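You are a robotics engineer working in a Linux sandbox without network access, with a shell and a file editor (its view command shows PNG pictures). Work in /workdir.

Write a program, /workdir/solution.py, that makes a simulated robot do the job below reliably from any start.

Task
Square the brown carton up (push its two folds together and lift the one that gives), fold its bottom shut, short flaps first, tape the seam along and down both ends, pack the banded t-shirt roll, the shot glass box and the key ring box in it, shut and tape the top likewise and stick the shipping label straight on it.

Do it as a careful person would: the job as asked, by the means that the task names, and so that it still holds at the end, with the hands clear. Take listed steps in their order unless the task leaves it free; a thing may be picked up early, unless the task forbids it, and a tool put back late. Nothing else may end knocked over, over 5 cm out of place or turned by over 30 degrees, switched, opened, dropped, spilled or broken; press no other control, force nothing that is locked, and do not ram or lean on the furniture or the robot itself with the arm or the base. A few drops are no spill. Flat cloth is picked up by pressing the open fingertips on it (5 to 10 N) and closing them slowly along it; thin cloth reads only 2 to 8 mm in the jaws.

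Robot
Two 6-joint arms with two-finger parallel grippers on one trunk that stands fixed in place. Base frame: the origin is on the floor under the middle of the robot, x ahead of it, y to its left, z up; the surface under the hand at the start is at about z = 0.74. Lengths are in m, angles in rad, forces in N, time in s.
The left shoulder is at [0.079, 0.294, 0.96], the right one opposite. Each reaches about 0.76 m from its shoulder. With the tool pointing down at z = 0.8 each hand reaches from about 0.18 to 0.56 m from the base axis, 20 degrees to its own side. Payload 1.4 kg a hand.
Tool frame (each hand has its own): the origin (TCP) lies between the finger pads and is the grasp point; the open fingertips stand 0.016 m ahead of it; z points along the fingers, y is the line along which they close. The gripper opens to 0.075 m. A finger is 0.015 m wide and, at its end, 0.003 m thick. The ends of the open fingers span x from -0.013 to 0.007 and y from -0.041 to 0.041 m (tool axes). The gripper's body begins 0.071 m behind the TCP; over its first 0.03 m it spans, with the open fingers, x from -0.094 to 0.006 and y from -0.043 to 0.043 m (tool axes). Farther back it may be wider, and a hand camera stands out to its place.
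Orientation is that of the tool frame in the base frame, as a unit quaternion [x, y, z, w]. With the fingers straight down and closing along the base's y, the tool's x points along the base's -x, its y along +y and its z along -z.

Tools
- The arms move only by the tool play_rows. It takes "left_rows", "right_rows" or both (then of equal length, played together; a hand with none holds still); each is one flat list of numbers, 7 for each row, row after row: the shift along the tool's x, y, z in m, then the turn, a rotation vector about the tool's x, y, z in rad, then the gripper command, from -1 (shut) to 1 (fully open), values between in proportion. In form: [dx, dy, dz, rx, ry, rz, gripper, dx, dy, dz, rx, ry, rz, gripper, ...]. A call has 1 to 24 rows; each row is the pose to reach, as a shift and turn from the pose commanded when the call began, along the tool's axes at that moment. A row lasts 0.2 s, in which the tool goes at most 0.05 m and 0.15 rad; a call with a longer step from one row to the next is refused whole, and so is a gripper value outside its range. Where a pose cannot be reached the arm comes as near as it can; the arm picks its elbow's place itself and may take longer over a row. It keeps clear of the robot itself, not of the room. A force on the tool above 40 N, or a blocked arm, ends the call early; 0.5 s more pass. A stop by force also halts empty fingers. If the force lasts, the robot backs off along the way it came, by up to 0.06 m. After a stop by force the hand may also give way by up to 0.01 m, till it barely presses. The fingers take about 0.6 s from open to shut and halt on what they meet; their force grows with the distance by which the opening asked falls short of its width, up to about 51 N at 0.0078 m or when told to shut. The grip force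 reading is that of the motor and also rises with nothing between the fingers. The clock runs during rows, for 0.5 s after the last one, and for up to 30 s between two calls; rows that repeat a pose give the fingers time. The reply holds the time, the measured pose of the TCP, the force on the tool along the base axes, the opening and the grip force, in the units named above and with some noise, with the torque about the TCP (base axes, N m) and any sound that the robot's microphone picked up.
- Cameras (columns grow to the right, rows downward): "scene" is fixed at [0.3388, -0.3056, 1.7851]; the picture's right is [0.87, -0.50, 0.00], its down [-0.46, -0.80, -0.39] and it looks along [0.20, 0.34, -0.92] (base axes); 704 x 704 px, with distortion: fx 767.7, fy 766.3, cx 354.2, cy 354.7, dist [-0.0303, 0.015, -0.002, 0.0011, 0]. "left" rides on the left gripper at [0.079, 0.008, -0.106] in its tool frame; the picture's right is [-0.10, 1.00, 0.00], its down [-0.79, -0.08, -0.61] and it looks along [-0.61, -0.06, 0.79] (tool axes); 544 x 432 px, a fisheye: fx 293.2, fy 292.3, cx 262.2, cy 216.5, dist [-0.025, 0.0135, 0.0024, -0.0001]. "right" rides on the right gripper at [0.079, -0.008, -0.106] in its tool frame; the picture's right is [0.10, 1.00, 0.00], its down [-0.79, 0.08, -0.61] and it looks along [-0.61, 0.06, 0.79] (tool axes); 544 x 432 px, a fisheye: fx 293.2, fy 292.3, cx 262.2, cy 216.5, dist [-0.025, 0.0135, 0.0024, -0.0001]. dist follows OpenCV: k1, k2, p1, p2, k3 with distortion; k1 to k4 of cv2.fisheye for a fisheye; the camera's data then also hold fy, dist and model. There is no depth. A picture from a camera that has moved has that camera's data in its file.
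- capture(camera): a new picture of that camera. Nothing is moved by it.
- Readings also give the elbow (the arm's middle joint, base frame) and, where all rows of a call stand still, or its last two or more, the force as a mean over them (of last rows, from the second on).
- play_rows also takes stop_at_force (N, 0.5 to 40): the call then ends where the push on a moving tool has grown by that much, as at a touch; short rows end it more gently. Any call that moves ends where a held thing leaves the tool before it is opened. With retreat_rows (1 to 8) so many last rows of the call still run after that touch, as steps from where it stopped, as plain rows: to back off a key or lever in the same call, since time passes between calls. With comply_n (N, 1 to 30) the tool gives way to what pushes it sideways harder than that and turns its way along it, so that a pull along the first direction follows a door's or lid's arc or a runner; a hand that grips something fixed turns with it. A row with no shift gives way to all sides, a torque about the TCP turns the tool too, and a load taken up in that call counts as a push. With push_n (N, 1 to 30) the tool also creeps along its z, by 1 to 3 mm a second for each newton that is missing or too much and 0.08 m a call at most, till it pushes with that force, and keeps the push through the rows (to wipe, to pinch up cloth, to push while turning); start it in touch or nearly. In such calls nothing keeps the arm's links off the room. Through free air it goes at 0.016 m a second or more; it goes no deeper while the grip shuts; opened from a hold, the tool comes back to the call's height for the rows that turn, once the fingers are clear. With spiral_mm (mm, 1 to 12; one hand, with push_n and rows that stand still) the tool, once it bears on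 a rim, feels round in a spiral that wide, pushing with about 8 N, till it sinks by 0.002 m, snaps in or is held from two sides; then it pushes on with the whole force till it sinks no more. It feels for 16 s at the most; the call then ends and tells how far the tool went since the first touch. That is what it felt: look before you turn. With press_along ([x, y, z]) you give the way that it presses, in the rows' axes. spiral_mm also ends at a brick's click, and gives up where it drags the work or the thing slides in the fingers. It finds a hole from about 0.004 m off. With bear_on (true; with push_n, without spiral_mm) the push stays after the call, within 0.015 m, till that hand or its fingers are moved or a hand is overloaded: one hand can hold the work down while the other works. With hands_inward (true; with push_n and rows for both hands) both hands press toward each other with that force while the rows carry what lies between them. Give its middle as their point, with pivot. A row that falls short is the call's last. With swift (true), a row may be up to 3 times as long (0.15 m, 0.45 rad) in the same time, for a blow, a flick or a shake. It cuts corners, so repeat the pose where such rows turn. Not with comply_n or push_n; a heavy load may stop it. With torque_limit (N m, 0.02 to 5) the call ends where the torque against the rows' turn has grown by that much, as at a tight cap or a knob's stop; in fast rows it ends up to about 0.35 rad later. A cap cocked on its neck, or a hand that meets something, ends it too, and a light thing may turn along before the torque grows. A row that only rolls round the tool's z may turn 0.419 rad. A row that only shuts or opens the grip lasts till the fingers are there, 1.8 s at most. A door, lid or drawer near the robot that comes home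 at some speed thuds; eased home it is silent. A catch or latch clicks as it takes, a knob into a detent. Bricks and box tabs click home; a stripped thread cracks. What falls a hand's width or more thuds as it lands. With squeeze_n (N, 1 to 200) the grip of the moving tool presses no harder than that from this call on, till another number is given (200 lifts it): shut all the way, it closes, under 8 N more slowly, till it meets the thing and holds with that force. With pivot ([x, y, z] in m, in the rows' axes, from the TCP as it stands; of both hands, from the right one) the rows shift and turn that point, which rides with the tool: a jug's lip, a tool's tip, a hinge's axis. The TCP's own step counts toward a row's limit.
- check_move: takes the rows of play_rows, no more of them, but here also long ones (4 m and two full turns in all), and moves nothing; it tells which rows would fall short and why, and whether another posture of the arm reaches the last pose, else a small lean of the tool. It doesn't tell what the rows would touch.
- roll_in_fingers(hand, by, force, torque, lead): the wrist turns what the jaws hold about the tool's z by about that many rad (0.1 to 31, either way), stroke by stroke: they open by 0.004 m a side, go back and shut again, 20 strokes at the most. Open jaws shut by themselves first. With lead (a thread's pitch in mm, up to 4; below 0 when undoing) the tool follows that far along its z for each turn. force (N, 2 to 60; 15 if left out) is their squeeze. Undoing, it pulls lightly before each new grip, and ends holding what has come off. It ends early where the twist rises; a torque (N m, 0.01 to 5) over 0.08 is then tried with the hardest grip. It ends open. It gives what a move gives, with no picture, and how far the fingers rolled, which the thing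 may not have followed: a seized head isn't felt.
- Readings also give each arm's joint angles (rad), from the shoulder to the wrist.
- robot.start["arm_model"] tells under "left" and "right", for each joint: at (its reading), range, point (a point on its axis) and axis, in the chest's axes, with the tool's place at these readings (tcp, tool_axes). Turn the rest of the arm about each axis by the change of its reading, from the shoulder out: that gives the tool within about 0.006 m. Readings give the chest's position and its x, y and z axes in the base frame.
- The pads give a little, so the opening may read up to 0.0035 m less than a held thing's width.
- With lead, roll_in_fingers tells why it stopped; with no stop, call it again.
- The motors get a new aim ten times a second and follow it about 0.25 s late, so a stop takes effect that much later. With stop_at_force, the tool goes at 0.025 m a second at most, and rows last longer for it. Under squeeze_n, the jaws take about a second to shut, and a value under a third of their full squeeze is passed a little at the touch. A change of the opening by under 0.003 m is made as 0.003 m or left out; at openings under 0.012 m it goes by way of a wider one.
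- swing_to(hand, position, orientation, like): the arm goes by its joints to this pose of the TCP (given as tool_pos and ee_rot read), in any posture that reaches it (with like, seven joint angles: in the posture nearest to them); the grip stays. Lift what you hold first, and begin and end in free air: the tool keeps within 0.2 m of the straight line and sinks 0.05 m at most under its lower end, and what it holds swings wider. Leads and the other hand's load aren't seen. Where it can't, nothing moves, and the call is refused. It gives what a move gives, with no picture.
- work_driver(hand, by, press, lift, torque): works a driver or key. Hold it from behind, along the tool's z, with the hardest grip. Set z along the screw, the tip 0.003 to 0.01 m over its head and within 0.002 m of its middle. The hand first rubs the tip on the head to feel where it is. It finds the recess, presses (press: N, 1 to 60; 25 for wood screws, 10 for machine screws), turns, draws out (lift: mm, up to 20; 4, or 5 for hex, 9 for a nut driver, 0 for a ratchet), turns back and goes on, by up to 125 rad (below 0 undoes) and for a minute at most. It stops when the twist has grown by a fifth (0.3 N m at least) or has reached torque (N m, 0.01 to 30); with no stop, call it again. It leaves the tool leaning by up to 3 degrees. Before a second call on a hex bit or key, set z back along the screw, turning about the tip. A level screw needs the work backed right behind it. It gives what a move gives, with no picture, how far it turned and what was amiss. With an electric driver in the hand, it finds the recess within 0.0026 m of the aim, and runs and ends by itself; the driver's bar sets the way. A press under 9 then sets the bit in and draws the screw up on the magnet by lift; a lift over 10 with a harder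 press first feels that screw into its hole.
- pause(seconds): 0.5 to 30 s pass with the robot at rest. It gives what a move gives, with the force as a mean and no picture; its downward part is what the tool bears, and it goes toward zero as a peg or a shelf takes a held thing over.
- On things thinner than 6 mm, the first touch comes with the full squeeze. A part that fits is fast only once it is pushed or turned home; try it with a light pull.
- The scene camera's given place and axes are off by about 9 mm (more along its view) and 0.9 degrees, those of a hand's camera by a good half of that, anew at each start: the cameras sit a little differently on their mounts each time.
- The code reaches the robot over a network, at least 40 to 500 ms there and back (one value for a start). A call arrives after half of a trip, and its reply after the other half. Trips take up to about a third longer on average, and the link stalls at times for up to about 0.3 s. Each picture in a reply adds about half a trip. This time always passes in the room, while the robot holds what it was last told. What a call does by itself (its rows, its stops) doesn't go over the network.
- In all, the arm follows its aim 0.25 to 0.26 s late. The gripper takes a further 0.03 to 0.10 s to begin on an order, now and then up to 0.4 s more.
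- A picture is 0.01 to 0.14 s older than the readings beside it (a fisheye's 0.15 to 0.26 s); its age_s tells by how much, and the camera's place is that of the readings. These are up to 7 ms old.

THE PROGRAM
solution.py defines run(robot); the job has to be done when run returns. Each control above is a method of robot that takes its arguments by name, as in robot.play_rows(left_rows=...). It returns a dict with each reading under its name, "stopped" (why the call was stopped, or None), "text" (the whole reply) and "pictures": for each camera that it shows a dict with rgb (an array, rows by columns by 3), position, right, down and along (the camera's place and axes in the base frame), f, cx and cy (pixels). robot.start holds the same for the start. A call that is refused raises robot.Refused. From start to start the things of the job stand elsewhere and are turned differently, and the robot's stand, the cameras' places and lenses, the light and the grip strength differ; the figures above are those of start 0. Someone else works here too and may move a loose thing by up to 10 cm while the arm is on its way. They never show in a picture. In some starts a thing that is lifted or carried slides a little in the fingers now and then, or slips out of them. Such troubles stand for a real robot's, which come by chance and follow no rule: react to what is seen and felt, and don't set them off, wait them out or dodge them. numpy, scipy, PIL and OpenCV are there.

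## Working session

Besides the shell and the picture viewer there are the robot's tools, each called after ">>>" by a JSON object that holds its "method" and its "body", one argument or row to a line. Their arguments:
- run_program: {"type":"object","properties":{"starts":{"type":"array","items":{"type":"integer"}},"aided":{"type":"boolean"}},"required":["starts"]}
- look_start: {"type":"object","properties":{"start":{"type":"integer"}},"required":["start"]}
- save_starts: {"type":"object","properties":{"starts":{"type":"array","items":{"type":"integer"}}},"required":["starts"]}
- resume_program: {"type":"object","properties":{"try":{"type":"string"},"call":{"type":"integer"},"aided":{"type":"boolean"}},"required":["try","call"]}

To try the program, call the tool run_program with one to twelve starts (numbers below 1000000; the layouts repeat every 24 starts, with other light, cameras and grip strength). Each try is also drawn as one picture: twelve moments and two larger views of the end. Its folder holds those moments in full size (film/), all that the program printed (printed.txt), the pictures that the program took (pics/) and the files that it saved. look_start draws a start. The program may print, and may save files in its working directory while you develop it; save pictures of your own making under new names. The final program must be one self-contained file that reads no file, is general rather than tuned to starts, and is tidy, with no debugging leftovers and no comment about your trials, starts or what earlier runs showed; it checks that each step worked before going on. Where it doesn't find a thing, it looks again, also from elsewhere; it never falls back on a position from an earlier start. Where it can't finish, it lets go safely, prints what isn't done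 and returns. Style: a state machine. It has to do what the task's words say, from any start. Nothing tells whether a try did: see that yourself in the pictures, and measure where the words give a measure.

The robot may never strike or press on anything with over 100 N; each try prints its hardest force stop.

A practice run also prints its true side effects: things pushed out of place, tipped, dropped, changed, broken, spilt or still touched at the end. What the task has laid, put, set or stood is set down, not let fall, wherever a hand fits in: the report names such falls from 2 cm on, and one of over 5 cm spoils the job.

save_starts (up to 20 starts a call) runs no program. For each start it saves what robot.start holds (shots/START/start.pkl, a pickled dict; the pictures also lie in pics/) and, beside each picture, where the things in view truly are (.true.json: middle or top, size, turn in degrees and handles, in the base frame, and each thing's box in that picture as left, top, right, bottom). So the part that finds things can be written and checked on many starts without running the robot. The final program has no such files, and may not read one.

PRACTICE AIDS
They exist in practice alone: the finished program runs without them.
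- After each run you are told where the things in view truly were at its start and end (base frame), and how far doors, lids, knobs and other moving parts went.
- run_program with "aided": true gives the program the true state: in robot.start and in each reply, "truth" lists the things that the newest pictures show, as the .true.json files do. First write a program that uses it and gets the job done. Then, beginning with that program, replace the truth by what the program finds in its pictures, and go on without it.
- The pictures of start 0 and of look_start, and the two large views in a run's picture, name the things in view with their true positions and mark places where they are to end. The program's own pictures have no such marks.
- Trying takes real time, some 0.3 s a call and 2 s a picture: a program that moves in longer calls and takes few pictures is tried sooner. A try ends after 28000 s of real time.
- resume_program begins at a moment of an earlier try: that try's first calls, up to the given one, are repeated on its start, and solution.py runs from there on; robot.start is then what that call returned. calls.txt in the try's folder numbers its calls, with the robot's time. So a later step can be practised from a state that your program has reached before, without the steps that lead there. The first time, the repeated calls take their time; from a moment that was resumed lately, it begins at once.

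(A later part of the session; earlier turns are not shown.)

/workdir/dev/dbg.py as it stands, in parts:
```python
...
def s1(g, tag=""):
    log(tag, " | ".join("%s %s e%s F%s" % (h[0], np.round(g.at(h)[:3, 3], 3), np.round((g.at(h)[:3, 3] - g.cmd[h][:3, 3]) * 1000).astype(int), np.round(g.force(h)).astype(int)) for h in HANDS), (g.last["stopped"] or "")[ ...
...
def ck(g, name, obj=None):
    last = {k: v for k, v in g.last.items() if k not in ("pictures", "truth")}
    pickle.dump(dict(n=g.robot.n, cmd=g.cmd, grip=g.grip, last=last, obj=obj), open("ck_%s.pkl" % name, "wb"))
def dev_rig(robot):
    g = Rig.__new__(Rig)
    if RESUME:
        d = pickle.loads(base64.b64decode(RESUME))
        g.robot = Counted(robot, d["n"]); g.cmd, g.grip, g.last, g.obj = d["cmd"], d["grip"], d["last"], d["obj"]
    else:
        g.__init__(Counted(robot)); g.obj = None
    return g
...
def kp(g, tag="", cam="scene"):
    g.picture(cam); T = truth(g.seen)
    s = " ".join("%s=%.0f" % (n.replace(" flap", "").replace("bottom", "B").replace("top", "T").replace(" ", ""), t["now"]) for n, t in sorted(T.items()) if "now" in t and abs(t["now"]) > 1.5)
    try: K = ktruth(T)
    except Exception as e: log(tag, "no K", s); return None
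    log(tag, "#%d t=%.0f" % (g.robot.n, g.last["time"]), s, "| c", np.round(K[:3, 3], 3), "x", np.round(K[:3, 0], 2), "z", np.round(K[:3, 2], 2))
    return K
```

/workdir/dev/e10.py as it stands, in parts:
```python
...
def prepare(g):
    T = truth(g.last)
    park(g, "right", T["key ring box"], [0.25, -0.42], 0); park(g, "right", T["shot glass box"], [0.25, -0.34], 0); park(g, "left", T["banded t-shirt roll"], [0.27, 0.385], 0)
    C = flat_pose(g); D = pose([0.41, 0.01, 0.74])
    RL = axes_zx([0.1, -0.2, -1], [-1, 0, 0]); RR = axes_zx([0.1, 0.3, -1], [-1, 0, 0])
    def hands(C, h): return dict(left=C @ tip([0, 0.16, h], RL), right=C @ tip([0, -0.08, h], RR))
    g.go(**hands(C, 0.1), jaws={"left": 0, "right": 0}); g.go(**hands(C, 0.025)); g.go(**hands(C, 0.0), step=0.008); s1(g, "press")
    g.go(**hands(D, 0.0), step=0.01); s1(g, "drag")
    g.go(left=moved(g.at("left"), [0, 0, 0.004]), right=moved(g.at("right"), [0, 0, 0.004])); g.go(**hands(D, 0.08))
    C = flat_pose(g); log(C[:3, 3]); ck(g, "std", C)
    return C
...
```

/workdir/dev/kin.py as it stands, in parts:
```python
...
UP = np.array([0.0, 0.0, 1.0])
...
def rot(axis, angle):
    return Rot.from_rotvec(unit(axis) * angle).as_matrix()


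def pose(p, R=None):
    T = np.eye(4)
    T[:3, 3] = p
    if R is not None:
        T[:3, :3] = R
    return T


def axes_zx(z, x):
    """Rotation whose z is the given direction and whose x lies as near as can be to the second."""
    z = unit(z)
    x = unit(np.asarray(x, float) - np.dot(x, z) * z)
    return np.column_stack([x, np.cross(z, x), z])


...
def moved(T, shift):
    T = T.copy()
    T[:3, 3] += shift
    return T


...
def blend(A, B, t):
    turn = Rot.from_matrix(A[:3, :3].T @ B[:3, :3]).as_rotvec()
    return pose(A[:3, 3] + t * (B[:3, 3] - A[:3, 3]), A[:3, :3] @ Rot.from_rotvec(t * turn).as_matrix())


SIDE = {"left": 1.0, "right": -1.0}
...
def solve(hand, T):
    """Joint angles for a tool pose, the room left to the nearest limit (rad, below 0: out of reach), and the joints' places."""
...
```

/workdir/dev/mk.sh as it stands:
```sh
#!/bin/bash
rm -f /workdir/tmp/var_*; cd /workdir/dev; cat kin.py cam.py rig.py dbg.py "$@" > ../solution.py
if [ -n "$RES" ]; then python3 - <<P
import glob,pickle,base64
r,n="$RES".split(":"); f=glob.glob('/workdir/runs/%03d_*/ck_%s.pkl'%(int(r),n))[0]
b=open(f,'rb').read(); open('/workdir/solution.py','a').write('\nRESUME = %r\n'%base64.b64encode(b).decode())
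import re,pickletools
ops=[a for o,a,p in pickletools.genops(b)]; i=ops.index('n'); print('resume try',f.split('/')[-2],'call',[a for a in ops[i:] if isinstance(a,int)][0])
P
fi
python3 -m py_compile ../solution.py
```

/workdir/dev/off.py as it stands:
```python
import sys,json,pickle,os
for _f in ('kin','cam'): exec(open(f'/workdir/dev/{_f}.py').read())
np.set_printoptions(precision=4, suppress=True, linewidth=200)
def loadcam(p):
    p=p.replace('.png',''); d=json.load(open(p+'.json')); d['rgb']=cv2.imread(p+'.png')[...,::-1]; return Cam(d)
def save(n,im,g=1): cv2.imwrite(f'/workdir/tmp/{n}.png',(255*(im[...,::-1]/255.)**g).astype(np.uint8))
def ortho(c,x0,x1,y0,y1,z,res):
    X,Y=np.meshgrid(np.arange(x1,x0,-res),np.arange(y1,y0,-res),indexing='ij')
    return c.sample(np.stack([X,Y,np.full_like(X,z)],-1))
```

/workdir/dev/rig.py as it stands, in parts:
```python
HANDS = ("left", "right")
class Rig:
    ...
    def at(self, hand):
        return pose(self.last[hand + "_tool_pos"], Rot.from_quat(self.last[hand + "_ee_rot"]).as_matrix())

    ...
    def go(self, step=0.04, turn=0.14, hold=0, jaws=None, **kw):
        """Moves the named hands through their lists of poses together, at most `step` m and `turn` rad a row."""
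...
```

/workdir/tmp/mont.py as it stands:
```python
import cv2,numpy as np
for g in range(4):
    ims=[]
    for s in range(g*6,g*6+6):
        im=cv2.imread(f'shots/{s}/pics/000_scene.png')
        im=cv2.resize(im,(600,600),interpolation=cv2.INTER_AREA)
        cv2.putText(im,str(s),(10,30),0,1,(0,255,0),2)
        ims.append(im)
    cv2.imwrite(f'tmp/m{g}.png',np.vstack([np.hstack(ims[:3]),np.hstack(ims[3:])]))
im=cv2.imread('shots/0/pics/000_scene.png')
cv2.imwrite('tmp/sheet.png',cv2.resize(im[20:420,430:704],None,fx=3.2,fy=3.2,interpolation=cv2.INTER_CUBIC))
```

View /workdir/tmp/a.png

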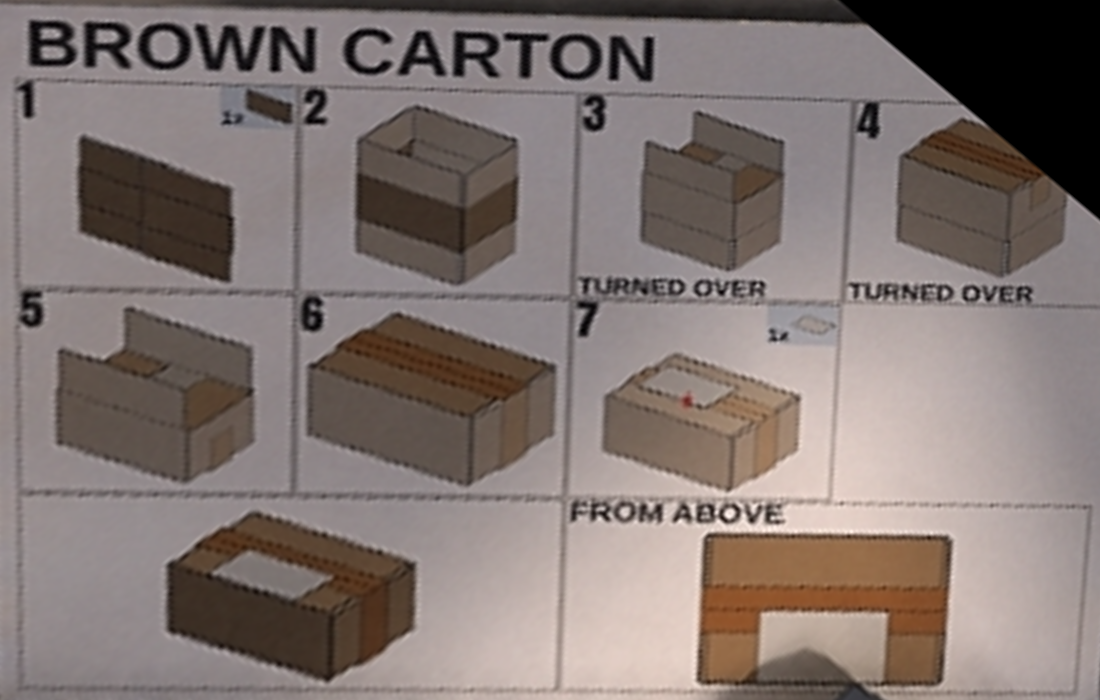

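```bash
cd /workdir; cat > tmp/cl.py <<'E'
exec(open('dev/off.py').read())
def clampR(h,p,gam,rho):
    p,gam=np.radians(p),np.radians(gam); d=np.array([np.cos(p),0,-np.sin(p)]); n=np.array([0,-SIDE[h],0.])
    return axes_zx(n*np.cos(gam)+d*np.sin(gam),d*np.cos(gam)-n*np.sin(gam))@rot([0,0,1],np.radians(rho)*SIDE[h])
def room(c,p,gam,rho,outs=(-0.03,0.03)):
    r=9
    for h in SIDE:
        R=clampR(h,p,gam,rho)
        for o in outs:
            T=pose(np.array(c)+[0,SIDE[h]*(0.1085+o),0]-R@[0,0,0.016],R); q,rr,J=solve(h,T); r=min(r,rr)
            if J[3][0]<0.19 and abs(J[3][1])<0.2: r=min(r,-0.01)
    return r
for gam in (25,33,40,50,60,73):
  for rho in (0,45,90,-90,180):
    best=[]
    for p0 in range(0,50,5):
        a=room([0.46,0.13,0.818],p0,gam,rho); a2=room([0.46,0.03,0.818],p0,gam,rho)
        e=max((room([x,0.03,0.865],p0+90,gam,rho),x) for x in (0.3,0.34,0.38,0.42))
        m=room([0.42,0.05,0.91],p0+45,gam,rho)
        best.append((round(min(a,e[0],m),2),p0,round(a,2),round(a2,2),round(e[0],2),e[1]))
    b=max(best)
    if b[0]>-0.2: print(gam,rho,b)
E
python3 tmp/cl.py | sed 's/np.float64//g'
```

```text
25 -90 ((0.22), 40, (0.24), (0.34), (0.22), 0.3)
25 180 ((0.05), 25, (0.14), (0.28), (0.06), 0.42)
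33 0 ((0.03), 20, (0.03), (-0.05), (0.49), 0.3)
33 -90 ((0.29), 35, (0.32), (0.49), (0.29), 0.3)
33 180 ((0.11), 20, (0.16), (0.15), (0.13), 0.42)
40 0 ((0.2), 25, (0.2), (0.1), (0.41), 0.3)
40 -90 ((0.38), 25, (0.38), (0.38), (0.43), 0.3)
40 180 ((0.12), 20, (0.14), (0.12), (0.16), 0.42)
50 0 ((0.29), 30, (0.33), (0.32), (0.29), 0.3)
50 -90 ((0.4), 25, (0.45), (0.39), (0.4), 0.3)
50 180 ((0.11), 20, (0.12), (0.07), (0.17), 0.42)
60 0 ((0.25), 30, (0.31), (0.35), (0.25), 0.3)
60 -90 ((0.36), 25, (0.42), (0.42), (0.36), 0.3)
60 180 ((0.07), 20, (0.1), (0.02), (0.15), 0.42)
73 0 ((0.19), 30, (0.28), (0.39), (0.19), 0.3)
73 -90 ((0.29), 25, (0.36), (0.4), (0.29), 0.3)
73 180 ((0.01), 40, (0.02), (0.16), (0.07), 0.3)
```

```bash
cd /workdir; cat > dev/e12.py <<'E'
def clamp(F, p, out, gam=40):
    """both hands at the short walls of frame F (y to the left wall), pitch p"""
    p, gam = np.radians(p), np.radians(gam); d = np.array([np.cos(p), 0, -np.sin(p)]); r = {}
    for h in HANDS:
        n = np.array([0, -SIDE[h], 0]); R = axes_zx(n * np.cos(gam) + d * np.sin(gam), d)
        r[h] = F @ pose(-n * (0.1085 + out) - R @ [-0.013, 0, 0.016], R)
    return r
def both(seq): return {h: [s[h] for s in seq] for h in HANDS}
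def level(K):
    return pose(K[:3, 3], rot(UP, np.arctan2(K[1, 0], K[0, 0]) - np.pi / 2))
def run(robot):
    g = dev_rig(robot); K = g.obj
    F = level(K); p0 = 28; P = -0.03
    g.go(left=moved(g.at("left"), [0.03, 0.1, 0.03]), jaws={"left": 0.075, "right": 0.075})
    g.go(**both([clamp(moved(F, [0, 0, 0.06]), 45, 0.05), clamp(F, p0, 0.025)])); s1(g, "pre")
    g.go(**clamp(F, p0, 0.0), step=0.01); s1(g, "touch"); kp(g)
    g.go(**clamp(F, p0, P), step=0.01); s1(g, "clamped"); kp(g)
    g.go(**clamp(moved(F, [0, 0, 0.04]), p0, P), step=0.01); s1(g, "lift"); kp(g)
    E = pose([0.33, 0.03, 0.865]); seq = []
    for t in np.linspace(0.125, 1, 8):
        M = blend(F, E, t); M[2, 3] = max(M[2, 3] + 0.012, 0.905 - 0.05 * max(0, 1 - 4 * t) ** 2 - 0.02 * max(0, 4 * t - 3) ** 2); seq.append(clamp(M, p0 + 90 * t, P))
    g.go(**both(seq[:4]), turn=0.08); s1(g, "mid"); kp(g); g.go(**both(seq[4:]), turn=0.08); s1(g, "end"); kp(g)
    g.go(**clamp(moved(E, [0, 0, -0.003]), p0 + 90, P), step=0.01); s1(g, "down"); kp(g)
    g.go(**clamp(E, p0 + 90, 0.03), step=0.012); K = kp(g, "stands"); ck(g, "up", K)
E
RES=25:sq dev/mk.sh e12.py
```

```text
resume try 025_start14 call 43
```

>>> {"method": "resume_program", "body": {
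  "try": "025_start14",
  "call": 43,
  "aided": true
}}

```text
start 14: the program ran to its end; ended at 126 s after 16 calls; force stops 0; side effects: none; picture: runs/026_start14/film.png
truly, at the start (base frame, m): banded t-shirt roll middle [0.453, 0.375, 0.76], turned 15.0 degrees; brown carton inside top [0.418, 0.173, 0.818], turned -88.0 degrees; shot glass box middle [0.525, -0.192, 0.762], turned -73.0 degrees; key ring box middle [0.381, -0.274, 0.753], turned 40.0 degrees; shipping label middle [0.641, -0.197, 0.815], turned -86.0 degrees; brown carton left bottom flap middle [0.377, 0.202, 0.748], turned to 0.0 degrees (shut 90.0, open 0.0); brown carton front bottom flap middle [0.374, 0.172, 0.742], turned to 0.0 degrees (shut 90.0, open 0.0); brown carton left wall middle [0.462, 0.205, 0.748], turned to 2.0 degrees (shut 90.0, open 0.0); silicone wrap middle [0.472, -0.398, 0.772], turned -90.0 degrees; silicone wrap middle [0.472, -0.315, 0.772], turned -90.0 degrees; brown carton back bottom flap middle [0.38, 0.022, 0.751], turned to 0.0 degrees (shut 90.0, open 0.0); brown carton left top flap middle [0.547, 0.208, 0.748], turned to 0.0 degrees (shut 90.0, open 0.0); brown carton front top flap middle [0.552, 0.178, 0.742], turned to 0.0 degrees (shut 90.0, open 0.0); brown carton right bottom flap middle [0.385, -0.008, 0.744], turned to -0.0 degrees (shut 90.0, open 0.0); brown carton back wall middle [0.468, 0.025, 0.751], turned to 178.0 degrees (shut 90.0, open 0.0); silicone wrap middle [0.555, -0.398, 0.772], turned -90.0 degrees
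truly, at the end (base frame, m): brown carton middle [0.466, 0.043, 0.742], turned -87.0 degrees; banded t-shirt roll middle [0.27, 0.389, 0.76], turned 0.0 degrees; brown carton inside top [0.422, 0.041, 0.818], turned -87.0 degrees; shot glass box middle [0.253, -0.342, 0.762], turned -179.0 degrees; key ring box middle [0.248, -0.418, 0.753], turned 1.0 degrees; shipping label middle [0.641, -0.197, 0.815], turned -86.0 degrees; brown carton left bottom flap middle [0.376, 0.136, 0.818], turned to 1.4 degrees (shut 90.0, open 0.0); brown carton right bottom flap middle [0.388, -0.076, 0.818], turned to 1.4 degrees (shut 90.0, open 0.0); brown carton left wall middle [0.461, 0.141, 0.818], turned to 83.4 degrees (shut 90.0, open 0.0); brown carton right wall middle [0.473, -0.072, 0.818], turned to 83.4 degrees (shut 90.0, open 0.0); brown carton back bottom flap middle [0.379, 0.021, 0.9], turned to -7.6 degrees (shut 90.0, open 0.0); brown carton front bottom flap middle [0.378, 0.038, 0.742], turned to 0.9 degrees (shut 90.0, open 0.0); brown carton back wall middle [0.467, 0.026, 0.894], turned to 96.6 degrees (shut 90.0, open 0.0); brown carton left top flap middle [0.545, 0.146, 0.818], turned to -0.1 degrees (shut 90.0, open 0.0); brown carton right top flap middle [0.558, -0.067, 0.818], turned to 0.0 degrees (shut 90.0, open 0.0); silicone wrap middle [0.472, -0.315, 0.772], turned -90.0 degrees
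truly, parts that move: brown carton left bottom flap turns from 90 (shut) to 0 (open) degrees: 0 at the start, 0 to 12.1 on the way, 1.4 at the end; brown carton front bottom flap turns from 90 (shut) to 0 (open) degrees: 0 at the start, -0.1 to 0.9 on the way, 0.9 at the end; brown carton left wall turns from 90 (shut) to 0 (open) degrees: 2 at the start, 2 to 135 on the way, 83.4 at the end; brown carton back bottom flap turns from 90 (shut) to 0 (open) degrees: 0 at the start, -25 to 0 on the way, -7.6 at the end; brown carton left top flap turns from 90 (shut) to 0 (open) degrees: 0 at the start, -0.1 to 0 on the way, -0.1 at the end; brown carton front top flap turns from 90 (shut) to 0 (open) degrees: 0 at the start, 0 to 1.8 on the way, 1.8 at the end; brown carton right bottom flap turns from 90 (shut) to 0 (open) degrees: -0 at the start, -0 to 11.8 on the way, 1.4 at the end; brown carton back wall turns from 90 (shut) to 0 (open) degrees: 178 at the start, 45 to 178 on the way, 96.6 at the end
```

```bash
cd /workdir; dev/show; cat dev/mont.py dev/crop.py; ls $(dev/last)/pics
```

```text
/workdir/runs/026_start14/
!!REACH left 0.0 [-0.3506  0.3022  2.2236  0.2335  0.512  -2.0558] [0.4589 0.3118 0.8786]
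pre l [0.46  0.291 0.819] e[0 4 1] F[0 1 2] | r [ 0.468 -0.024  0.819] e[ 2 -2  0] F[ 0 -2 -1] 
touch l [0.46  0.262 0.819] e[0 0 1] F[0 2 3] | r [0.466 0.002 0.82 ] e[ 0 -2  2] F[-2 -2  4] 
 #47 t=107 backwall=96 leftwall=84 rightwall=84 | c [0.463 0.133 0.818] x [-0.02  1.    0.03] z [ 1.    0.02 -0.  ]
clamped l [0.47  0.254 0.82 ] e[10 22  2] F[0 8 2] | r [0.476 0.013 0.816] e[ 11 -20  -2] F[ -2 -10   4] 
 #49 t=110 backwall=90 leftB=11 leftwall=90 rightB=11 rightwall=90 | c [0.475 0.133 0.819] x [-0.03  1.    0.  ] z [1.   0.03 0.01]
lift l [0.47  0.253 0.854] e[ 9 21 -5] F[ 2  5 -5] | r [0.473 0.012 0.844] e[  8 -22 -15] F[ 3 -4 -3] 
 #51 t=112 backwall=89 leftB=12 leftwall=91 rightB=12 rightwall=91 | c [0.471 0.132 0.835] x [-0.03  1.    0.01] z [ 0.99  0.03 -0.12]
mid l [0.4   0.203 0.898] e[ 5 23 -7] F[1 7 0] | r [ 0.399 -0.041  0.887] e[  2 -24 -18] F[ 0 -6 -2] 
 #53 t=116 backwall=90 leftB=6 leftwall=90 rightB=11 rightwall=90 | c [0.413 0.079 0.881] x [-0.    1.   -0.01] z [ 0.77 -0.01 -0.64]
end l [0.332 0.146 0.89 ] e[ 2 17  5] F[-3 10  5] | r [ 0.338 -0.088  0.879] e[  7 -19  -6] F[-1 -9  2] 
 #55 t=120 backB=-16 backwall=92 leftB=6 leftwall=88 rightB=6 rightwall=88 | c [0.453 0.036 0.851] x [-0.1   0.99 -0.01] z [ 0.94  0.09 -0.33]
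down l [0.331 0.146 0.867] e[ 1 17  5] F[-2  9  3] | r [ 0.341 -0.087  0.857] e[ 11 -18  -5] F[-1 -9  3] 
 #57 t=122 backB=-25 backwall=93 leftB=6 leftwall=87 rightB=6 rightwall=87 | c [0.47  0.039 0.834] x [-0.13  0.99 -0.03] z [ 0.98  0.12 -0.15]
stands #59 t=125 backB=-8 backwall=97 leftwall=83 rightwall=83 | c [0.467 0.035 0.818] x [-0.06  1.    0.03] z [ 1.    0.06 -0.  ]
59 125.3 s capture
#!/usr/bin/env python3
# mont.py out cols scale files...
import sys,cv2,numpy as np,os
out,cols,sc=sys.argv[1],int(sys.argv[2]),float(sys.argv[3]); fs=sys.argv[4:]
ims=[]
for f in fs:
    im=cv2.imread(f); im=cv2.resize(im,None,fx=sc,fy=sc,interpolation=cv2.INTER_AREA if sc<1 else cv2.INTER_CUBIC)
    g=float(os.environ.get('GAMMA',1)); im=(255*(im/255.)**g).astype(np.uint8)
    cv2.putText(im,os.path.basename(f)[:-4],(5,16),0,0.5,(0,255,0),1); ims.append(im)
H=max(i.shape[0] for i in ims);W=max(i.shape[1] for i in ims)
ims=[cv2.copyMakeBorder(i,0,H-i.shape[0],0,W-i.shape[1],0) for i in ims]
while len(ims)%cols: ims.append(np.zeros_like(ims[0]))
cv2.imwrite('/workdir/tmp/'+out+'.png',np.vstack([np.hstack(ims[k:k+cols]) for k in range(0,len(ims),cols)]))
#!/usr/bin/env python3
# crop.py x y z halfsize_m cols px files... : crops round a world point -> tmp/a.png
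import sys
exec(open('/workdir/dev/off.py').read())
a=sys.argv[1:]; P=np.array(a[:3],float); hs=float(a[3]); cols=int(a[4]); px=int(a[5]); ims=[]
for f in a[6:]:
    c=loadcam(f)
    if c.fisheye: im=cv2.resize(c.rgb[::-1,::-1],(px,int(px*432/544)),interpolation=cv2.INTER_AREA); im=cv2.copyMakeBorder(im,0,px-im.shape[0],0,0,0)
    else:
        u=c.project(P); w=hs*c.f[0]/np.linalg.norm(P-c.T[:3,3]); s=px/(2*w)
        im=cv2.warpAffine(c.rgb,np.array([[s,0,-s*(u[0]-w)],[0,s,-s*(u[1]-w)]]),(px,px),flags=cv2.INTER_CUBIC)
    im=np.ascontiguousarray(im); cv2.putText(im,os.path.basename(f)[:-4],(5,14),0,0.45,(0,255,0),1); ims.append(im)
while len(ims)%cols: ims.append(np.zeros_like(ims[0]))
save('a',np.vstack([np.hstack(ims[k:k+cols]) for k in range(0,len(ims),cols)]),float(os.environ.get('GAMMA',0.75)))
060_scene.json
060_scene.png
065_scene.json
065_scene.png
067_scene.json
067_scene.png
069_scene.json
069_scene.png
071_scene.json
071_scene.png
073_scene.json
073_scene.png
075_scene.json
075_scene.png
077_scene.json
077_scene.png
```

```bash
cd /workdir; P=runs/026_start14/pics; python3 dev/crop.py 0.44 0.08 0.85 0.26 3 380 $P/067_scene.png $P/069_scene.png $P/071_scene.png $P/073_scene.png $P/075_scene.png $P/077_scene.png
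```

```text
(no output)
```

View /workdir/tmp/a.png

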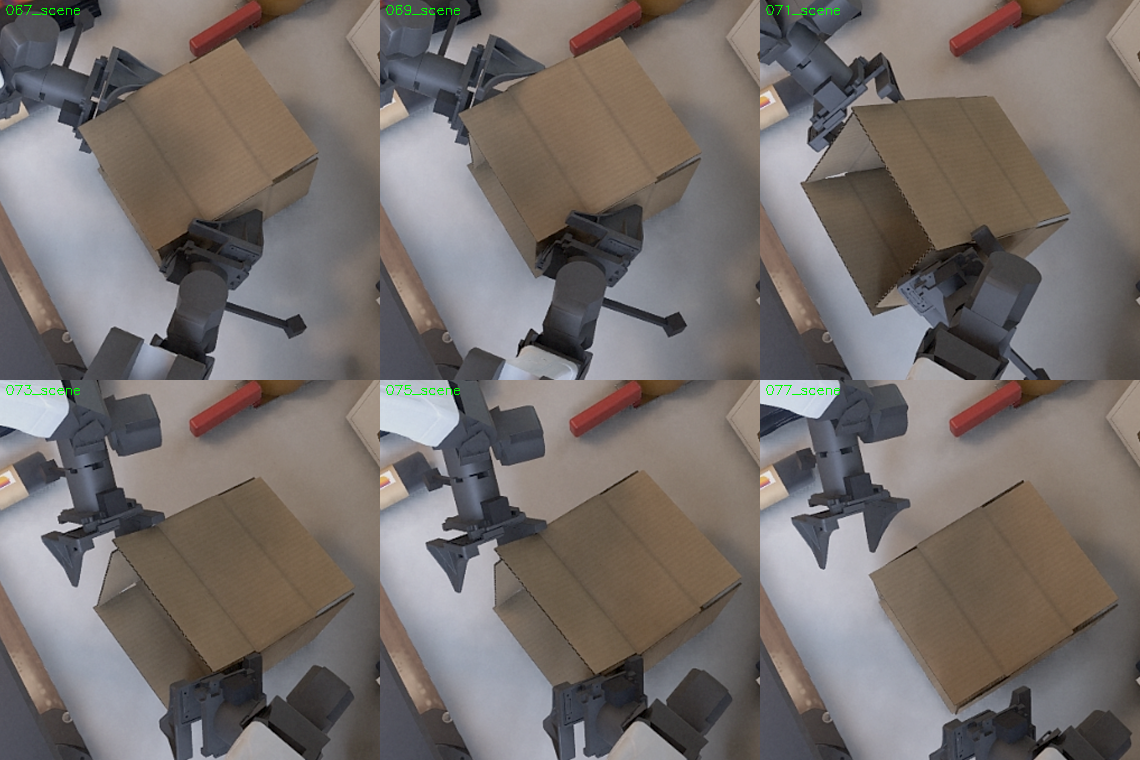

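```bash
cd /workdir; python3 - <<'E'
s=open('dev/e12.py').read()
s=s.replace("gam=40","gam=42").replace("R = axes_zx(n * np.cos(gam) + d * np.sin(gam), d)","R = axes_zx(n * np.cos(gam) + d * np.sin(gam), [-np.sin(p), 0, -np.cos(p)])").replace("R @ [-0.013, 0, 0.016]","R @ [-0.003, 0, 0.016]").replace("0.1085 + out","0.111 + out").replace('jaws={"left": 0.075, "right": 0.075}','jaws={"left": 0, "right": 0}').replace("p0 = 28","p0 = 27")
s=s.replace("clamp(moved(F, [0, 0, 0.04]), p0, P)","clamp(moved(F, [0, 0, 0.05]), p0, P)")
open('dev/e13.py','w').write(s)
E
RES=25:sq dev/mk.sh e13.py
```

```text
resume try 025_start14 call 43
```

>>> {"method": "resume_program", "body": {
  "try": "025_start14",
  "call": 43,
  "aided": true
}}

```text
start 14: the program ran to its end; ended at 125 s after 16 calls; force stops 0; side effects: carton back is still touched; picture: runs/027_start14/film.png
truly, at the start (base frame, m): banded t-shirt roll middle [0.453, 0.375, 0.76], turned 15.0 degrees; brown carton inside top [0.418, 0.173, 0.818], turned -88.0 degrees; shot glass box middle [0.525, -0.192, 0.762], turned -73.0 degrees; key ring box middle [0.381, -0.274, 0.753], turned 40.0 degrees; shipping label middle [0.641, -0.197, 0.815], turned -86.0 degrees; brown carton left bottom flap middle [0.377, 0.202, 0.748], turned to 0.0 degrees (shut 90.0, open 0.0); brown carton front bottom flap middle [0.374, 0.172, 0.742], turned to 0.0 degrees (shut 90.0, open 0.0); brown carton left wall middle [0.462, 0.205, 0.748], turned to 2.0 degrees (shut 90.0, open 0.0); silicone wrap middle [0.472, -0.398, 0.772], turned -90.0 degrees; silicone wrap middle [0.472, -0.315, 0.772], turned -90.0 degrees; brown carton back bottom flap middle [0.38, 0.022, 0.751], turned to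 0.0 degrees (shut 90.0, open 0.0); brown carton left top flap middle [0.547, 0.208, 0.748], turned to 0.0 degrees (shut 90.0, open 0.0); brown carton front top flap middle [0.552, 0.178, 0.742], turned to 0.0 degrees (shut 90.0, open 0.0); brown carton right bottom flap middle [0.385, -0.008, 0.744], turned to -0.0 degrees (shut 90.0, open 0.0); brown carton back wall middle [0.468, 0.025, 0.751], turned to 178.0 degrees (shut 90.0, open 0.0); silicone wrap middle [0.555, -0.398, 0.772], turned -90.0 degrees
truly, at the end (base frame, m): brown carton middle [0.443, 0.238, 0.742], turned -102.0 degrees; banded t-shirt roll middle [0.283, 0.388, 0.76], turned 2.0 degrees; brown carton inside top [0.4, 0.248, 0.818], turned -102.0 degrees; shot glass box middle [0.253, -0.342, 0.762], turned -179.0 degrees; key ring box middle [0.248, -0.418, 0.753], turned 1.0 degrees; shipping label middle [0.641, -0.197, 0.815], turned -86.0 degrees; brown carton back bottom flap middle [0.334, 0.154, 0.852], turned to 1.4 degrees (shut 90.0, open 0.0); brown carton back wall middle [0.421, 0.136, 0.852], turned to 134.6 degrees (shut 90.0, open 0.0); brown carton right bottom flap middle [0.327, 0.101, 0.796], turned to -0.0 degrees (shut 90.0, open 0.0); brown carton right wall middle [0.41, 0.083, 0.796], turned to 45.4 degrees (shut 90.0, open 0.0); brown carton front bottom flap middle [0.356, 0.257, 0.742], turned to 0.4 degrees (shut 90.0, open 0.0); brown carton left bottom flap middle [0.372, 0.309, 0.798], turned to 0.4 degrees (shut 90.0, open 0.0); brown carton left wall middle [0.455, 0.291, 0.798], turned to 45.4 degrees (shut 90.0, open 0.0); brown carton back top flap middle [0.508, 0.117, 0.852], turned to 0.0 degrees (shut 90.0, open 0.0); brown carton right top flap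 middle [0.493, 0.065, 0.796], turned to -0.0 degrees (shut 90.0, open 0.0); brown carton left top flap middle [0.538, 0.273, 0.798], turned to 1.0 degrees (shut 90.0, open 0.0)
truly, parts that move: brown carton left bottom flap turns from 90 (shut) to 0 (open) degrees: 0 at the start, 0 to 0.4 on the way, 0.4 at the end; brown carton front bottom flap turns from 90 (shut) to 0 (open) degrees: 0 at the start, -0.1 to 0.4 on the way, 0.4 at the end; brown carton left wall turns from 90 (shut) to 0 (open) degrees: 2 at the start, 2 to 84.1 on the way, 45.4 at the end; brown carton back bottom flap turns from 90 (shut) to 0 (open) degrees: 0 at the start, 0 to 1.4 on the way, 1.4 at the end; brown carton left top flap turns from 90 (shut) to 0 (open) degrees: 0 at the start, 0 to 1 on the way, 1 at the end; brown carton front top flap turns from 90 (shut) to 0 (open) degrees: 0 at the start, 0 to 0.4 on the way, 0.4 at the end; brown carton right bottom flap turns from 90 (shut) to 0 (open) degrees: -0 at the start, -0 to -0 on the way, -0 at the end; brown carton back wall turns from 90 (shut) to 0 (open) degrees: 178 at the start, 95.9 to 178 on the way, 134.6 at the end
```

```bash
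cd /workdir; dev/show
```

```text
/workdir/runs/027_start14/
pre l [0.457 0.286 0.834] e[ 8  6 14] F[1 4 9] | r [ 0.456 -0.015  0.823] e[1 1 3] F[3 0 2] 
touch l [0.456 0.256 0.826] e[6 1 5] F[-1  0  2] | r [0.454 0.009 0.823] e[-1 -1  3] F[-4 -4  4] 
 #47 t=106 backwall=96 leftwall=84 rightwall=84 | c [0.463 0.133 0.818] x [-0.02  1.    0.03] z [ 1.    0.02 -0.  ]
clamped l [0.46  0.244 0.82 ] e[10 18 -1] F[-1  7  1] | r [0.468 0.015 0.811] e[ 14 -24 -10] F[-2 -8  2] 
 #49 t=109 backwall=107 leftwall=73 rightwall=73 | c [0.475 0.129 0.816] x [-0.04  0.99  0.11] z [1.   0.04 0.  ]
lift l [0.455 0.237 0.863] e[ 5 12 -8] F[ 2  3 -4] | r [0.46  0.021 0.853] e[  6 -19 -18] F[ 1 -2 -2] 
 #51 t=111 backwall=119 leftwall=61 rightwall=61 | c [0.466 0.137 0.836] x [-0.04  1.   -0.02] z [1.   0.04 0.01]
mid l [0.388 0.175 0.916] e[-1  1  1] F[-1  1 -2] | r [ 0.39  -0.012  0.913] e[-1  0 -1] F[-2  0  0] 
 #53 t=115 backwall=105 leftwall=75 rightwall=75 | c [0.444 0.144 0.816] x [0.11 0.99 0.08] z [ 0.99 -0.11 -0.  ]
end l [0.338 0.119 0.905] e[ 6 -4  9] F[-3 -1  4] | r [ 0.33  -0.063  0.896] e[-2  0  0] F[ 4  1 -1] 
 #55 t=119 backwall=114 leftwall=66 rightwall=66 | c [0.443 0.131 0.811] x [0.12 0.98 0.13] z [ 0.99 -0.12 -0.01]
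down l [0.333 0.117 0.88 ] e[ 1 -6  8] F[ 0 -1  1] | r [ 0.331 -0.062  0.873] e[-1  1  0] F[-1  0  2] 
 #57 t=122 backwall=134 leftwall=46 rightwall=46 | c [0.439 0.152 0.798] x [0.1  0.96 0.26] z [ 0.99 -0.11 -0.  ]
stands #59 t=124 backwall=135 leftwall=45 rightwall=45 | c [0.431 0.184 0.795] x [0.23 0.95 0.22] z [ 0.97 -0.23 -0.03]
59 124.7 s capture
```

```bash
cd /workdir; cat > tmp/cl2.py <<'E'
exec(open('tmp/cl.py').read().split("for gam in")[0])
for gam,rho in ((25,0),(30,0),(34,0),(25,180),(33,180),(42,180)):
  print('gam',gam,'rho',rho)
  for c in ([0.46,0.13,0.818],[0.46,0.03,0.818],[0.38,0.13,0.818],[0.38,0.03,0.818],[0.52,0.08,0.818]):
    print('  ',c,' '.join('%5.2f'%room(c,p,gam,rho,(-0.02,0.02)) for p in range(0,61,10)))
  for c in ([0.28,0.03,0.865],[0.34,0.03,0.865],[0.40,0.03,0.865],[0.46,0.03,0.865]):
    print('  ',c,' '.join('%5.2f'%room(c,p,gam,rho,(-0.02,0.02)) for p in range(90,151,10)))
E
python3 tmp/cl2.py
```

```text
gam 25 rho 0
   [0.46, 0.13, 0.818] -0.46 -0.16 -0.34 -0.39 -0.37 -0.33 -0.27
   [0.46, 0.03, 0.818] -0.49 -0.26 -0.03  0.21  0.39  0.39  0.39
   [0.38, 0.13, 0.818] -0.84 -0.70 -1.06 -0.90 -0.74 -0.60 -0.48
   [0.38, 0.03, 0.818] -0.90 -0.68 -0.42 -0.13  0.15  0.34  0.39
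   [0.52, 0.08, 0.818] -0.24 -0.00  0.20  0.24  0.20  0.18  0.17
   [0.28, 0.03, 0.865]  0.40  0.40  0.37  0.34  0.24  0.09 -0.05
   [0.34, 0.03, 0.865]  0.40  0.40  0.37  0.27  0.10 -0.07 -0.24
   [0.4, 0.03, 0.865]  0.40  0.39  0.33  0.12 -0.09 -0.29 -0.50
   [0.46, 0.03, 0.865]  0.40  0.39  0.15 -0.11 -0.41 -0.73 -0.85
gam 30 rho 0
   [0.46, 0.13, 0.818] -0.52 -0.17  0.01 -0.08 -0.12 -0.11 -0.08
   [0.46, 0.03, 0.818] -0.54 -0.30 -0.04  0.23  0.50  0.50  0.50
   [0.38, 0.13, 0.818] -0.93 -0.46 -0.47 -0.47 -0.41 -0.34 -0.27
   [0.38, 0.03, 0.818] -0.97 -0.74 -0.45 -0.11  0.21  0.32  0.43
   [0.52, 0.08, 0.818] -0.29 -0.02  0.19  0.33  0.30  0.28  0.28
   [0.28, 0.03, 0.865]  0.48  0.49  0.45  0.40  0.24  0.08 -0.07
   [0.34, 0.03, 0.865]  0.49  0.48  0.45  0.28  0.09 -0.09 -0.27
   [0.4, 0.03, 0.865]  0.49  0.48  0.34  0.12 -0.10 -0.32 -0.56
   [0.46, 0.03, 0.865]  0.49  0.42  0.15 -0.12 -0.49 -0.72 -0.85
gam 34 rho 0
   [0.46, 0.13, 0.818] -0.57 -0.21  0.05  0.07  0.03  0.02  0.03
   [0.46, 0.03, 0.818] -0.59 -0.33 -0.05  0.25  0.53  0.55  0.56
   [0.38, 0.13, 0.818] -1.00 -0.59 -0.22 -0.21 -0.21 -0.17 -0.12
   [0.38, 0.03, 0.818] -1.03 -0.79 -0.47 -0.10  0.20  0.30  0.42
   [0.52, 0.08, 0.818] -0.32 -0.06  0.19  0.38  0.36  0.35  0.34
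   [0.28, 0.03, 0.865]  0.52  0.55  0.52  0.40  0.23  0.07 -0.09
   [0.34, 0.03, 0.865]  0.56  0.55  0.47  0.28  0.08 -0.11 -0.29
   [0.4, 0.03, 0.865]  0.56  0.55  0.34  0.11 -0.12 -0.36 -0.61
   [0.46, 0.03, 0.865]  0.56  0.42  0.15 -0.15 -0.59 -0.72 -0.84
gam 25 rho 180
   [0.46, 0.13, 0.818] -0.11  0.04  0.12  0.18  0.12  0.04 -0.04
   [0.46, 0.03, 0.818] -0.16  0.02  0.20  0.31  0.30  0.26  0.23
   [0.38, 0.13, 0.818] -0.41 -0.26 -0.11  0.04  0.08 -0.02 -0.11
   [0.38, 0.03, 0.818] -0.49 -0.30 -0.12  0.07  0.26  0.22  0.17
   [0.52, 0.08, 0.818]  0.07  0.19  0.21  0.24  0.23  0.17  0.11
   [0.28, 0.03, 0.865] -0.07 -0.09 -0.10 -0.10 -0.08 -0.03  0.05
   [0.34, 0.03, 0.865]  0.03  0.02  0.01  0.03  0.05  0.10 -0.02
   [0.4, 0.03, 0.865]  0.11  0.10  0.10  0.11  0.09 -0.07 -0.21
   [0.46, 0.03, 0.865]  0.16  0.15  0.15  0.06 -0.12 -0.30 -0.47
gam 33 rho 180
   [0.46, 0.13, 0.818] -0.21 -0.01  0.16  0.23  0.15  0.07  0.00
   [0.46, 0.03, 0.818] -0.26 -0.05  0.15  0.35  0.31  0.28  0.25
   [0.38, 0.13, 0.818] -0.53 -0.32 -0.14  0.05  0.09  0.01 -0.07
   [0.38, 0.03, 0.818] -0.61 -0.39 -0.18  0.05  0.27  0.23  0.19
   [0.52, 0.08, 0.818] -0.02  0.17  0.35  0.30  0.25  0.19  0.15
   [0.28, 0.03, 0.865] -0.01 -0.01 -0.01  0.02  0.05  0.11  0.09
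   [0.34, 0.03, 0.865]  0.09  0.08  0.09  0.11  0.15  0.07 -0.08
   [0.4, 0.03, 0.865]  0.15  0.15  0.16  0.18  0.05 -0.12 -0.28
   [0.46, 0.03, 0.865]  0.20  0.20  0.21  0.04 -0.17 -0.38 -0.60
gam 42 rho 180
   [0.46, 0.13, 0.818] -0.32 -0.07  0.14  0.23  0.15  0.08  0.02
   [0.46, 0.03, 0.818] -0.37 -0.14  0.11  0.34  0.30  0.27  0.24
   [0.38, 0.13, 0.818] -0.67 -0.37 -0.16  0.08  0.09  0.01 -0.06
   [0.38, 0.03, 0.818] -0.74 -0.51 -0.24  0.04  0.26  0.22  0.19
   [0.52, 0.08, 0.818] -0.13  0.10  0.32  0.30  0.25  0.20  0.16
   [0.28, 0.03, 0.865]  0.01  0.02  0.04  0.07  0.11  0.17  0.03
   [0.34, 0.03, 0.865]  0.10  0.11  0.12  0.15  0.17  0.01 -0.15
   [0.4, 0.03, 0.865]  0.16  0.17  0.18  0.19 -0.00 -0.19 -0.37
   [0.46, 0.03, 0.865]  0.21  0.21  0.22 -0.01 -0.26 -0.53 -0.84
```

```bash
cd /workdir; cat > dev/e14.py <<'E'
def clamp(F, p, out, gam=29):
    """both hands at the short walls of frame F (y to the left wall), pitch p"""
    p, gam = np.radians(p), np.radians(gam); d = np.array([np.cos(p), 0, -np.sin(p)]); r = {}
    for h in HANDS:
        n = np.array([0, -SIDE[h], 0]); R = axes_zx(n * np.cos(gam) + d * np.sin(gam), d)
        r[h] = F @ pose(-n * (0.1085 + out) - R @ [-0.013, 0, 0.016], R)
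    return r
def both(seq): return {h: [s[h] for s in seq] for h in HANDS}
def level(K):
    return pose(K[:3, 3], rot(UP, np.arctan2(K[1, 0], K[0, 0]) - np.pi / 2))
def flip(g, F, E, p0=32, P=-0.03, top=0.91):
    g.go(**clamp(F, p0, 0.025)); s1(g, "pre")
    g.go(**clamp(moved(F, [-0.008, 0, 0]), p0, P), step=0.01); s1(g, "clamped"); kp(g)
    seq = []
    for t in np.linspace(0, 1, 9):
        M = blend(F, E, t); M[2, 3] = max(M[2, 3] + 0.03, top - 0.05 * max(0, 1 - 4 * t) ** 2 - 0.02 * max(0, 4 * t - 3) ** 2); seq.append(clamp(M, p0 + 90 * t, P))
    g.go(**both(seq[:5]), turn=0.08); s1(g, "mid"); kp(g); g.go(**both(seq[5:]), turn=0.08); s1(g, "end"); kp(g)
    g.go(**clamp(moved(E, [0, 0, -0.003]), p0 + 90, P), step=0.01); s1(g, "down"); kp(g)
    g.go(**clamp(E, p0 + 90, 0.03), step=0.012); return kp(g, "stands")
def run(robot):
    g = dev_rig(robot); K = g.obj
    F = level(K); D = pose([0.48, 0.02, 0.818])
    g.go(left=moved(g.at("left"), [0.03, 0.1, 0.03]), jaws={"left": 0.075, "right": 0.075})
    g.go(**both([clamp(moved(F, [0, 0, 0.06]), 45, 0.05, 42), clamp(F, 35, 0.025, 40)])); s1(g, "pre")
    g.go(**clamp(F, 35, -0.015, 40), step=0.01); g.go(**clamp(D, 35, -0.015, 36), step=0.02); g.go(**clamp(D, 35, 0.025, 36), step=0.02)
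    K = kp(g, "centred"); ck(g, "mid", K)
    K = flip(g, level(K), pose([0.32, 0.02, 0.865])); ck(g, "up", K)
E
RES=25:sq dev/mk.sh e14.py
```

```text
resume try 025_start14 call 43
```

>>> {"method": "resume_program", "body": {
  "try": "025_start14",
  "call": 43,
  "aided": true
}}

```text
start 14: the program ran to its end; ended at 130 s after 17 calls; force stops 0; side effects: carton back is still touched; picture: runs/028_start14/film.png
truly, at the start (base frame, m): banded t-shirt roll middle [0.453, 0.375, 0.76], turned 15.0 degrees; brown carton inside top [0.418, 0.173, 0.818], turned -88.0 degrees; shot glass box middle [0.525, -0.192, 0.762], turned -73.0 degrees; key ring box middle [0.381, -0.274, 0.753], turned 40.0 degrees; shipping label middle [0.641, -0.197, 0.815], turned -86.0 degrees; brown carton left bottom flap middle [0.377, 0.202, 0.748], turned to 0.0 degrees (shut 90.0, open 0.0); brown carton front bottom flap middle [0.374, 0.172, 0.742], turned to 0.0 degrees (shut 90.0, open 0.0); brown carton left wall middle [0.462, 0.205, 0.748], turned to 2.0 degrees (shut 90.0, open 0.0); silicone wrap middle [0.472, -0.398, 0.772], turned -90.0 degrees; silicone wrap middle [0.472, -0.315, 0.772], turned -90.0 degrees; brown carton back bottom flap middle [0.38, 0.022, 0.751], turned to 0.0 degrees (shut 90.0, open 0.0); brown carton left top flap middle [0.547, 0.208, 0.748], turned to 0.0 degrees (shut 90.0, open 0.0); brown carton front top flap middle [0.552, 0.178, 0.742], turned to 0.0 degrees (shut 90.0, open 0.0); brown carton right bottom flap middle [0.385, -0.008, 0.744], turned to -0.0 degrees (shut 90.0, open 0.0); brown carton back wall middle [0.468, 0.025, 0.751], turned to 178.0 degrees (shut 90.0, open 0.0); silicone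 wrap middle [0.555, -0.398, 0.772], turned -90.0 degrees
truly, at the end (base frame, m): brown carton middle [0.38, 0.191, 0.742], turned -101.0 degrees; banded t-shirt roll middle [0.27, 0.389, 0.76], turned 0.0 degrees; brown carton inside top [0.336, 0.199, 0.818], turned -101.0 degrees; shot glass box middle [0.253, -0.342, 0.762], turned -179.0 degrees; key ring box middle [0.248, -0.418, 0.753], turned 1.0 degrees; shipping label middle [0.641, -0.197, 0.815], turned -86.0 degrees; brown carton left bottom flap middle [0.305, 0.249, 0.785], turned to 1.2 degrees (shut 90.0, open 0.0); brown carton back bottom flap middle [0.268, 0.085, 0.827], turned to -0.2 degrees (shut 90.0, open 0.0); brown carton left wall middle [0.388, 0.233, 0.786], turned to 32.8 degrees (shut 90.0, open 0.0); brown carton back wall middle [0.355, 0.067, 0.827], turned to 147.2 degrees (shut 90.0, open 0.0); brown carton front bottom flap middle [0.293, 0.208, 0.742], turned to 0.2 degrees (shut 90.0, open 0.0); brown carton right bottom flap middle [0.263, 0.042, 0.783], turned to 1.2 degrees (shut 90.0, open 0.0); brown carton right wall middle [0.346, 0.025, 0.783], turned to 32.8 degrees (shut 90.0, open 0.0); brown carton left top flap middle [0.471, 0.216, 0.786], turned to 0.0 degrees (shut 90.0, open 0.0); brown carton back top flap middle [0.442, 0.05, 0.827], turned to 0.0 degrees (shut 90.0, open 0.0); brown carton front top flap middle [0.467, 0.173, 0.742], turned to 1.1 degrees (shut 90.0, open 0.0)
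truly, parts that move: brown carton left bottom flap turns from 90 (shut) to 0 (open) degrees: 0 at the start, 0 to 4.1 on the way, 1.2 at the end; brown carton front bottom flap turns from 90 (shut) to 0 (open) degrees: 0 at the start, -0.1 to 0.2 on the way, 0.2 at the end; brown carton left wall turns from 90 (shut) to 0 (open) degrees: 2 at the start, 2 to 88.9 on the way, 32.8 at the end; brown carton back bottom flap turns from 90 (shut) to 0 (open) degrees: 0 at the start, -0.2 to 0 on the way, -0.2 at the end; brown carton left top flap turns from 90 (shut) to 0 (open) degrees: 0 at the start, 0 to 0 on the way, 0 at the end; brown carton front top flap turns from 90 (shut) to 0 (open) degrees: 0 at the start, 0 to 1.1 on the way, 1.1 at the end; brown carton right bottom flap turns from 90 (shut) to 0 (open) degrees: -0 at the start, -0 to 5.7 on the way, 1.2 at the end; brown carton back wall turns from 90 (shut) to 0 (open) degrees: 178 at the start, 91.1 to 178 on the way, 147.2 at the end
```

```bash
cd /workdir; dev/show
```

```text
/workdir/runs/028_start14/
pre l [0.459 0.291 0.819] e[0 4 0] F[0 2 3] | r [ 0.466 -0.023  0.818] e[ 0 -1 -1] F[2 0 2] 
centred #49 t=111 backwall=96 leftwall=84 rightwall=84 | c [0.481 0.012 0.818] x [-0.02  1.    0.02] z [ 1.    0.02 -0.  ]
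pre l [0.481 0.165 0.817] e[ 0 -1  1] F[-1  0  3] | r [ 0.487 -0.141  0.818] e[-1  1  2] F[-4  0  5] 
clamped l [0.486 0.132 0.819] e[12 22  2] F[ 2  7 -1] | r [ 0.496 -0.113  0.819] e[ 18 -26   3] F[ 1 -7  3] 
 #52 t=115 backwall=93 leftwall=87 rightwall=87 | c [0.495 0.008 0.819] x [-0.05  1.    0.02] z [1.   0.05 0.  ]
mid l [0.402 0.117 0.905] e[ 1  2 -1] F[-6  0 -1] | r [ 0.403 -0.09   0.9  ] e[ 0 -7 -6] F[ 4 -1 -1] 
 #54 t=120 backwall=128 leftwall=52 rightB=4 rightwall=52 | c [0.445 0.035 0.856] x [-0.17  0.97 -0.19] z [ 0.99  0.17 -0.04]
end l [0.32  0.117 0.895] e[ 2 -1  3] F[-6 -2  2] | r [ 0.318 -0.081  0.893] e[ 0 -2  1] F[-4 -3 -1] 
 #56 t=124 backwall=131 leftwall=49 rightwall=49 | c [0.368 0.078 0.799] x [0.19 0.96 0.21] z [ 0.98 -0.19 -0.02]
down l [0.319 0.118 0.863] e[ 1 -1  4] F[-4 -3  2] | r [ 0.319 -0.081  0.86 ] e[ 1 -3  1] F[ 0 -1  2] 
 #58 t=126 backwall=147 leftwall=33 rightwall=33 | c [0.368 0.092 0.781] x [0.19 0.94 0.28] z [ 0.98 -0.18 -0.06]
stands #60 t=129 backwall=147 leftwall=33 rightwall=33 | c [0.367 0.13  0.781] x [0.2  0.91 0.37] z [ 0.98 -0.19 -0.06]
60 129.3 s capture
```

```bash
cd /workdir; P=runs/028_start14/pics; ls $P/*.png runs/028_start14/film; python3 dev/crop.py 0.44 0.03 0.85 0.24 3 400 $(ls $P/*.png | sed -n 2,4p)
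```

```text
runs/028_start14/pics/061_scene.png
runs/028_start14/pics/068_scene.png
runs/028_start14/pics/071_scene.png
runs/028_start14/pics/073_scene.png
runs/028_start14/pics/075_scene.png
runs/028_start14/pics/077_scene.png
runs/028_start14/pics/079_scene.png

runs/028_start14/film:
00_99s.png
01_99s.png
02_105s.png
03_105s.png
04_111s.png
05_115s.png
06_120s.png
07_124s.png
08_126s.png
09_126s.png
10_129s.png
11_130s.png
```

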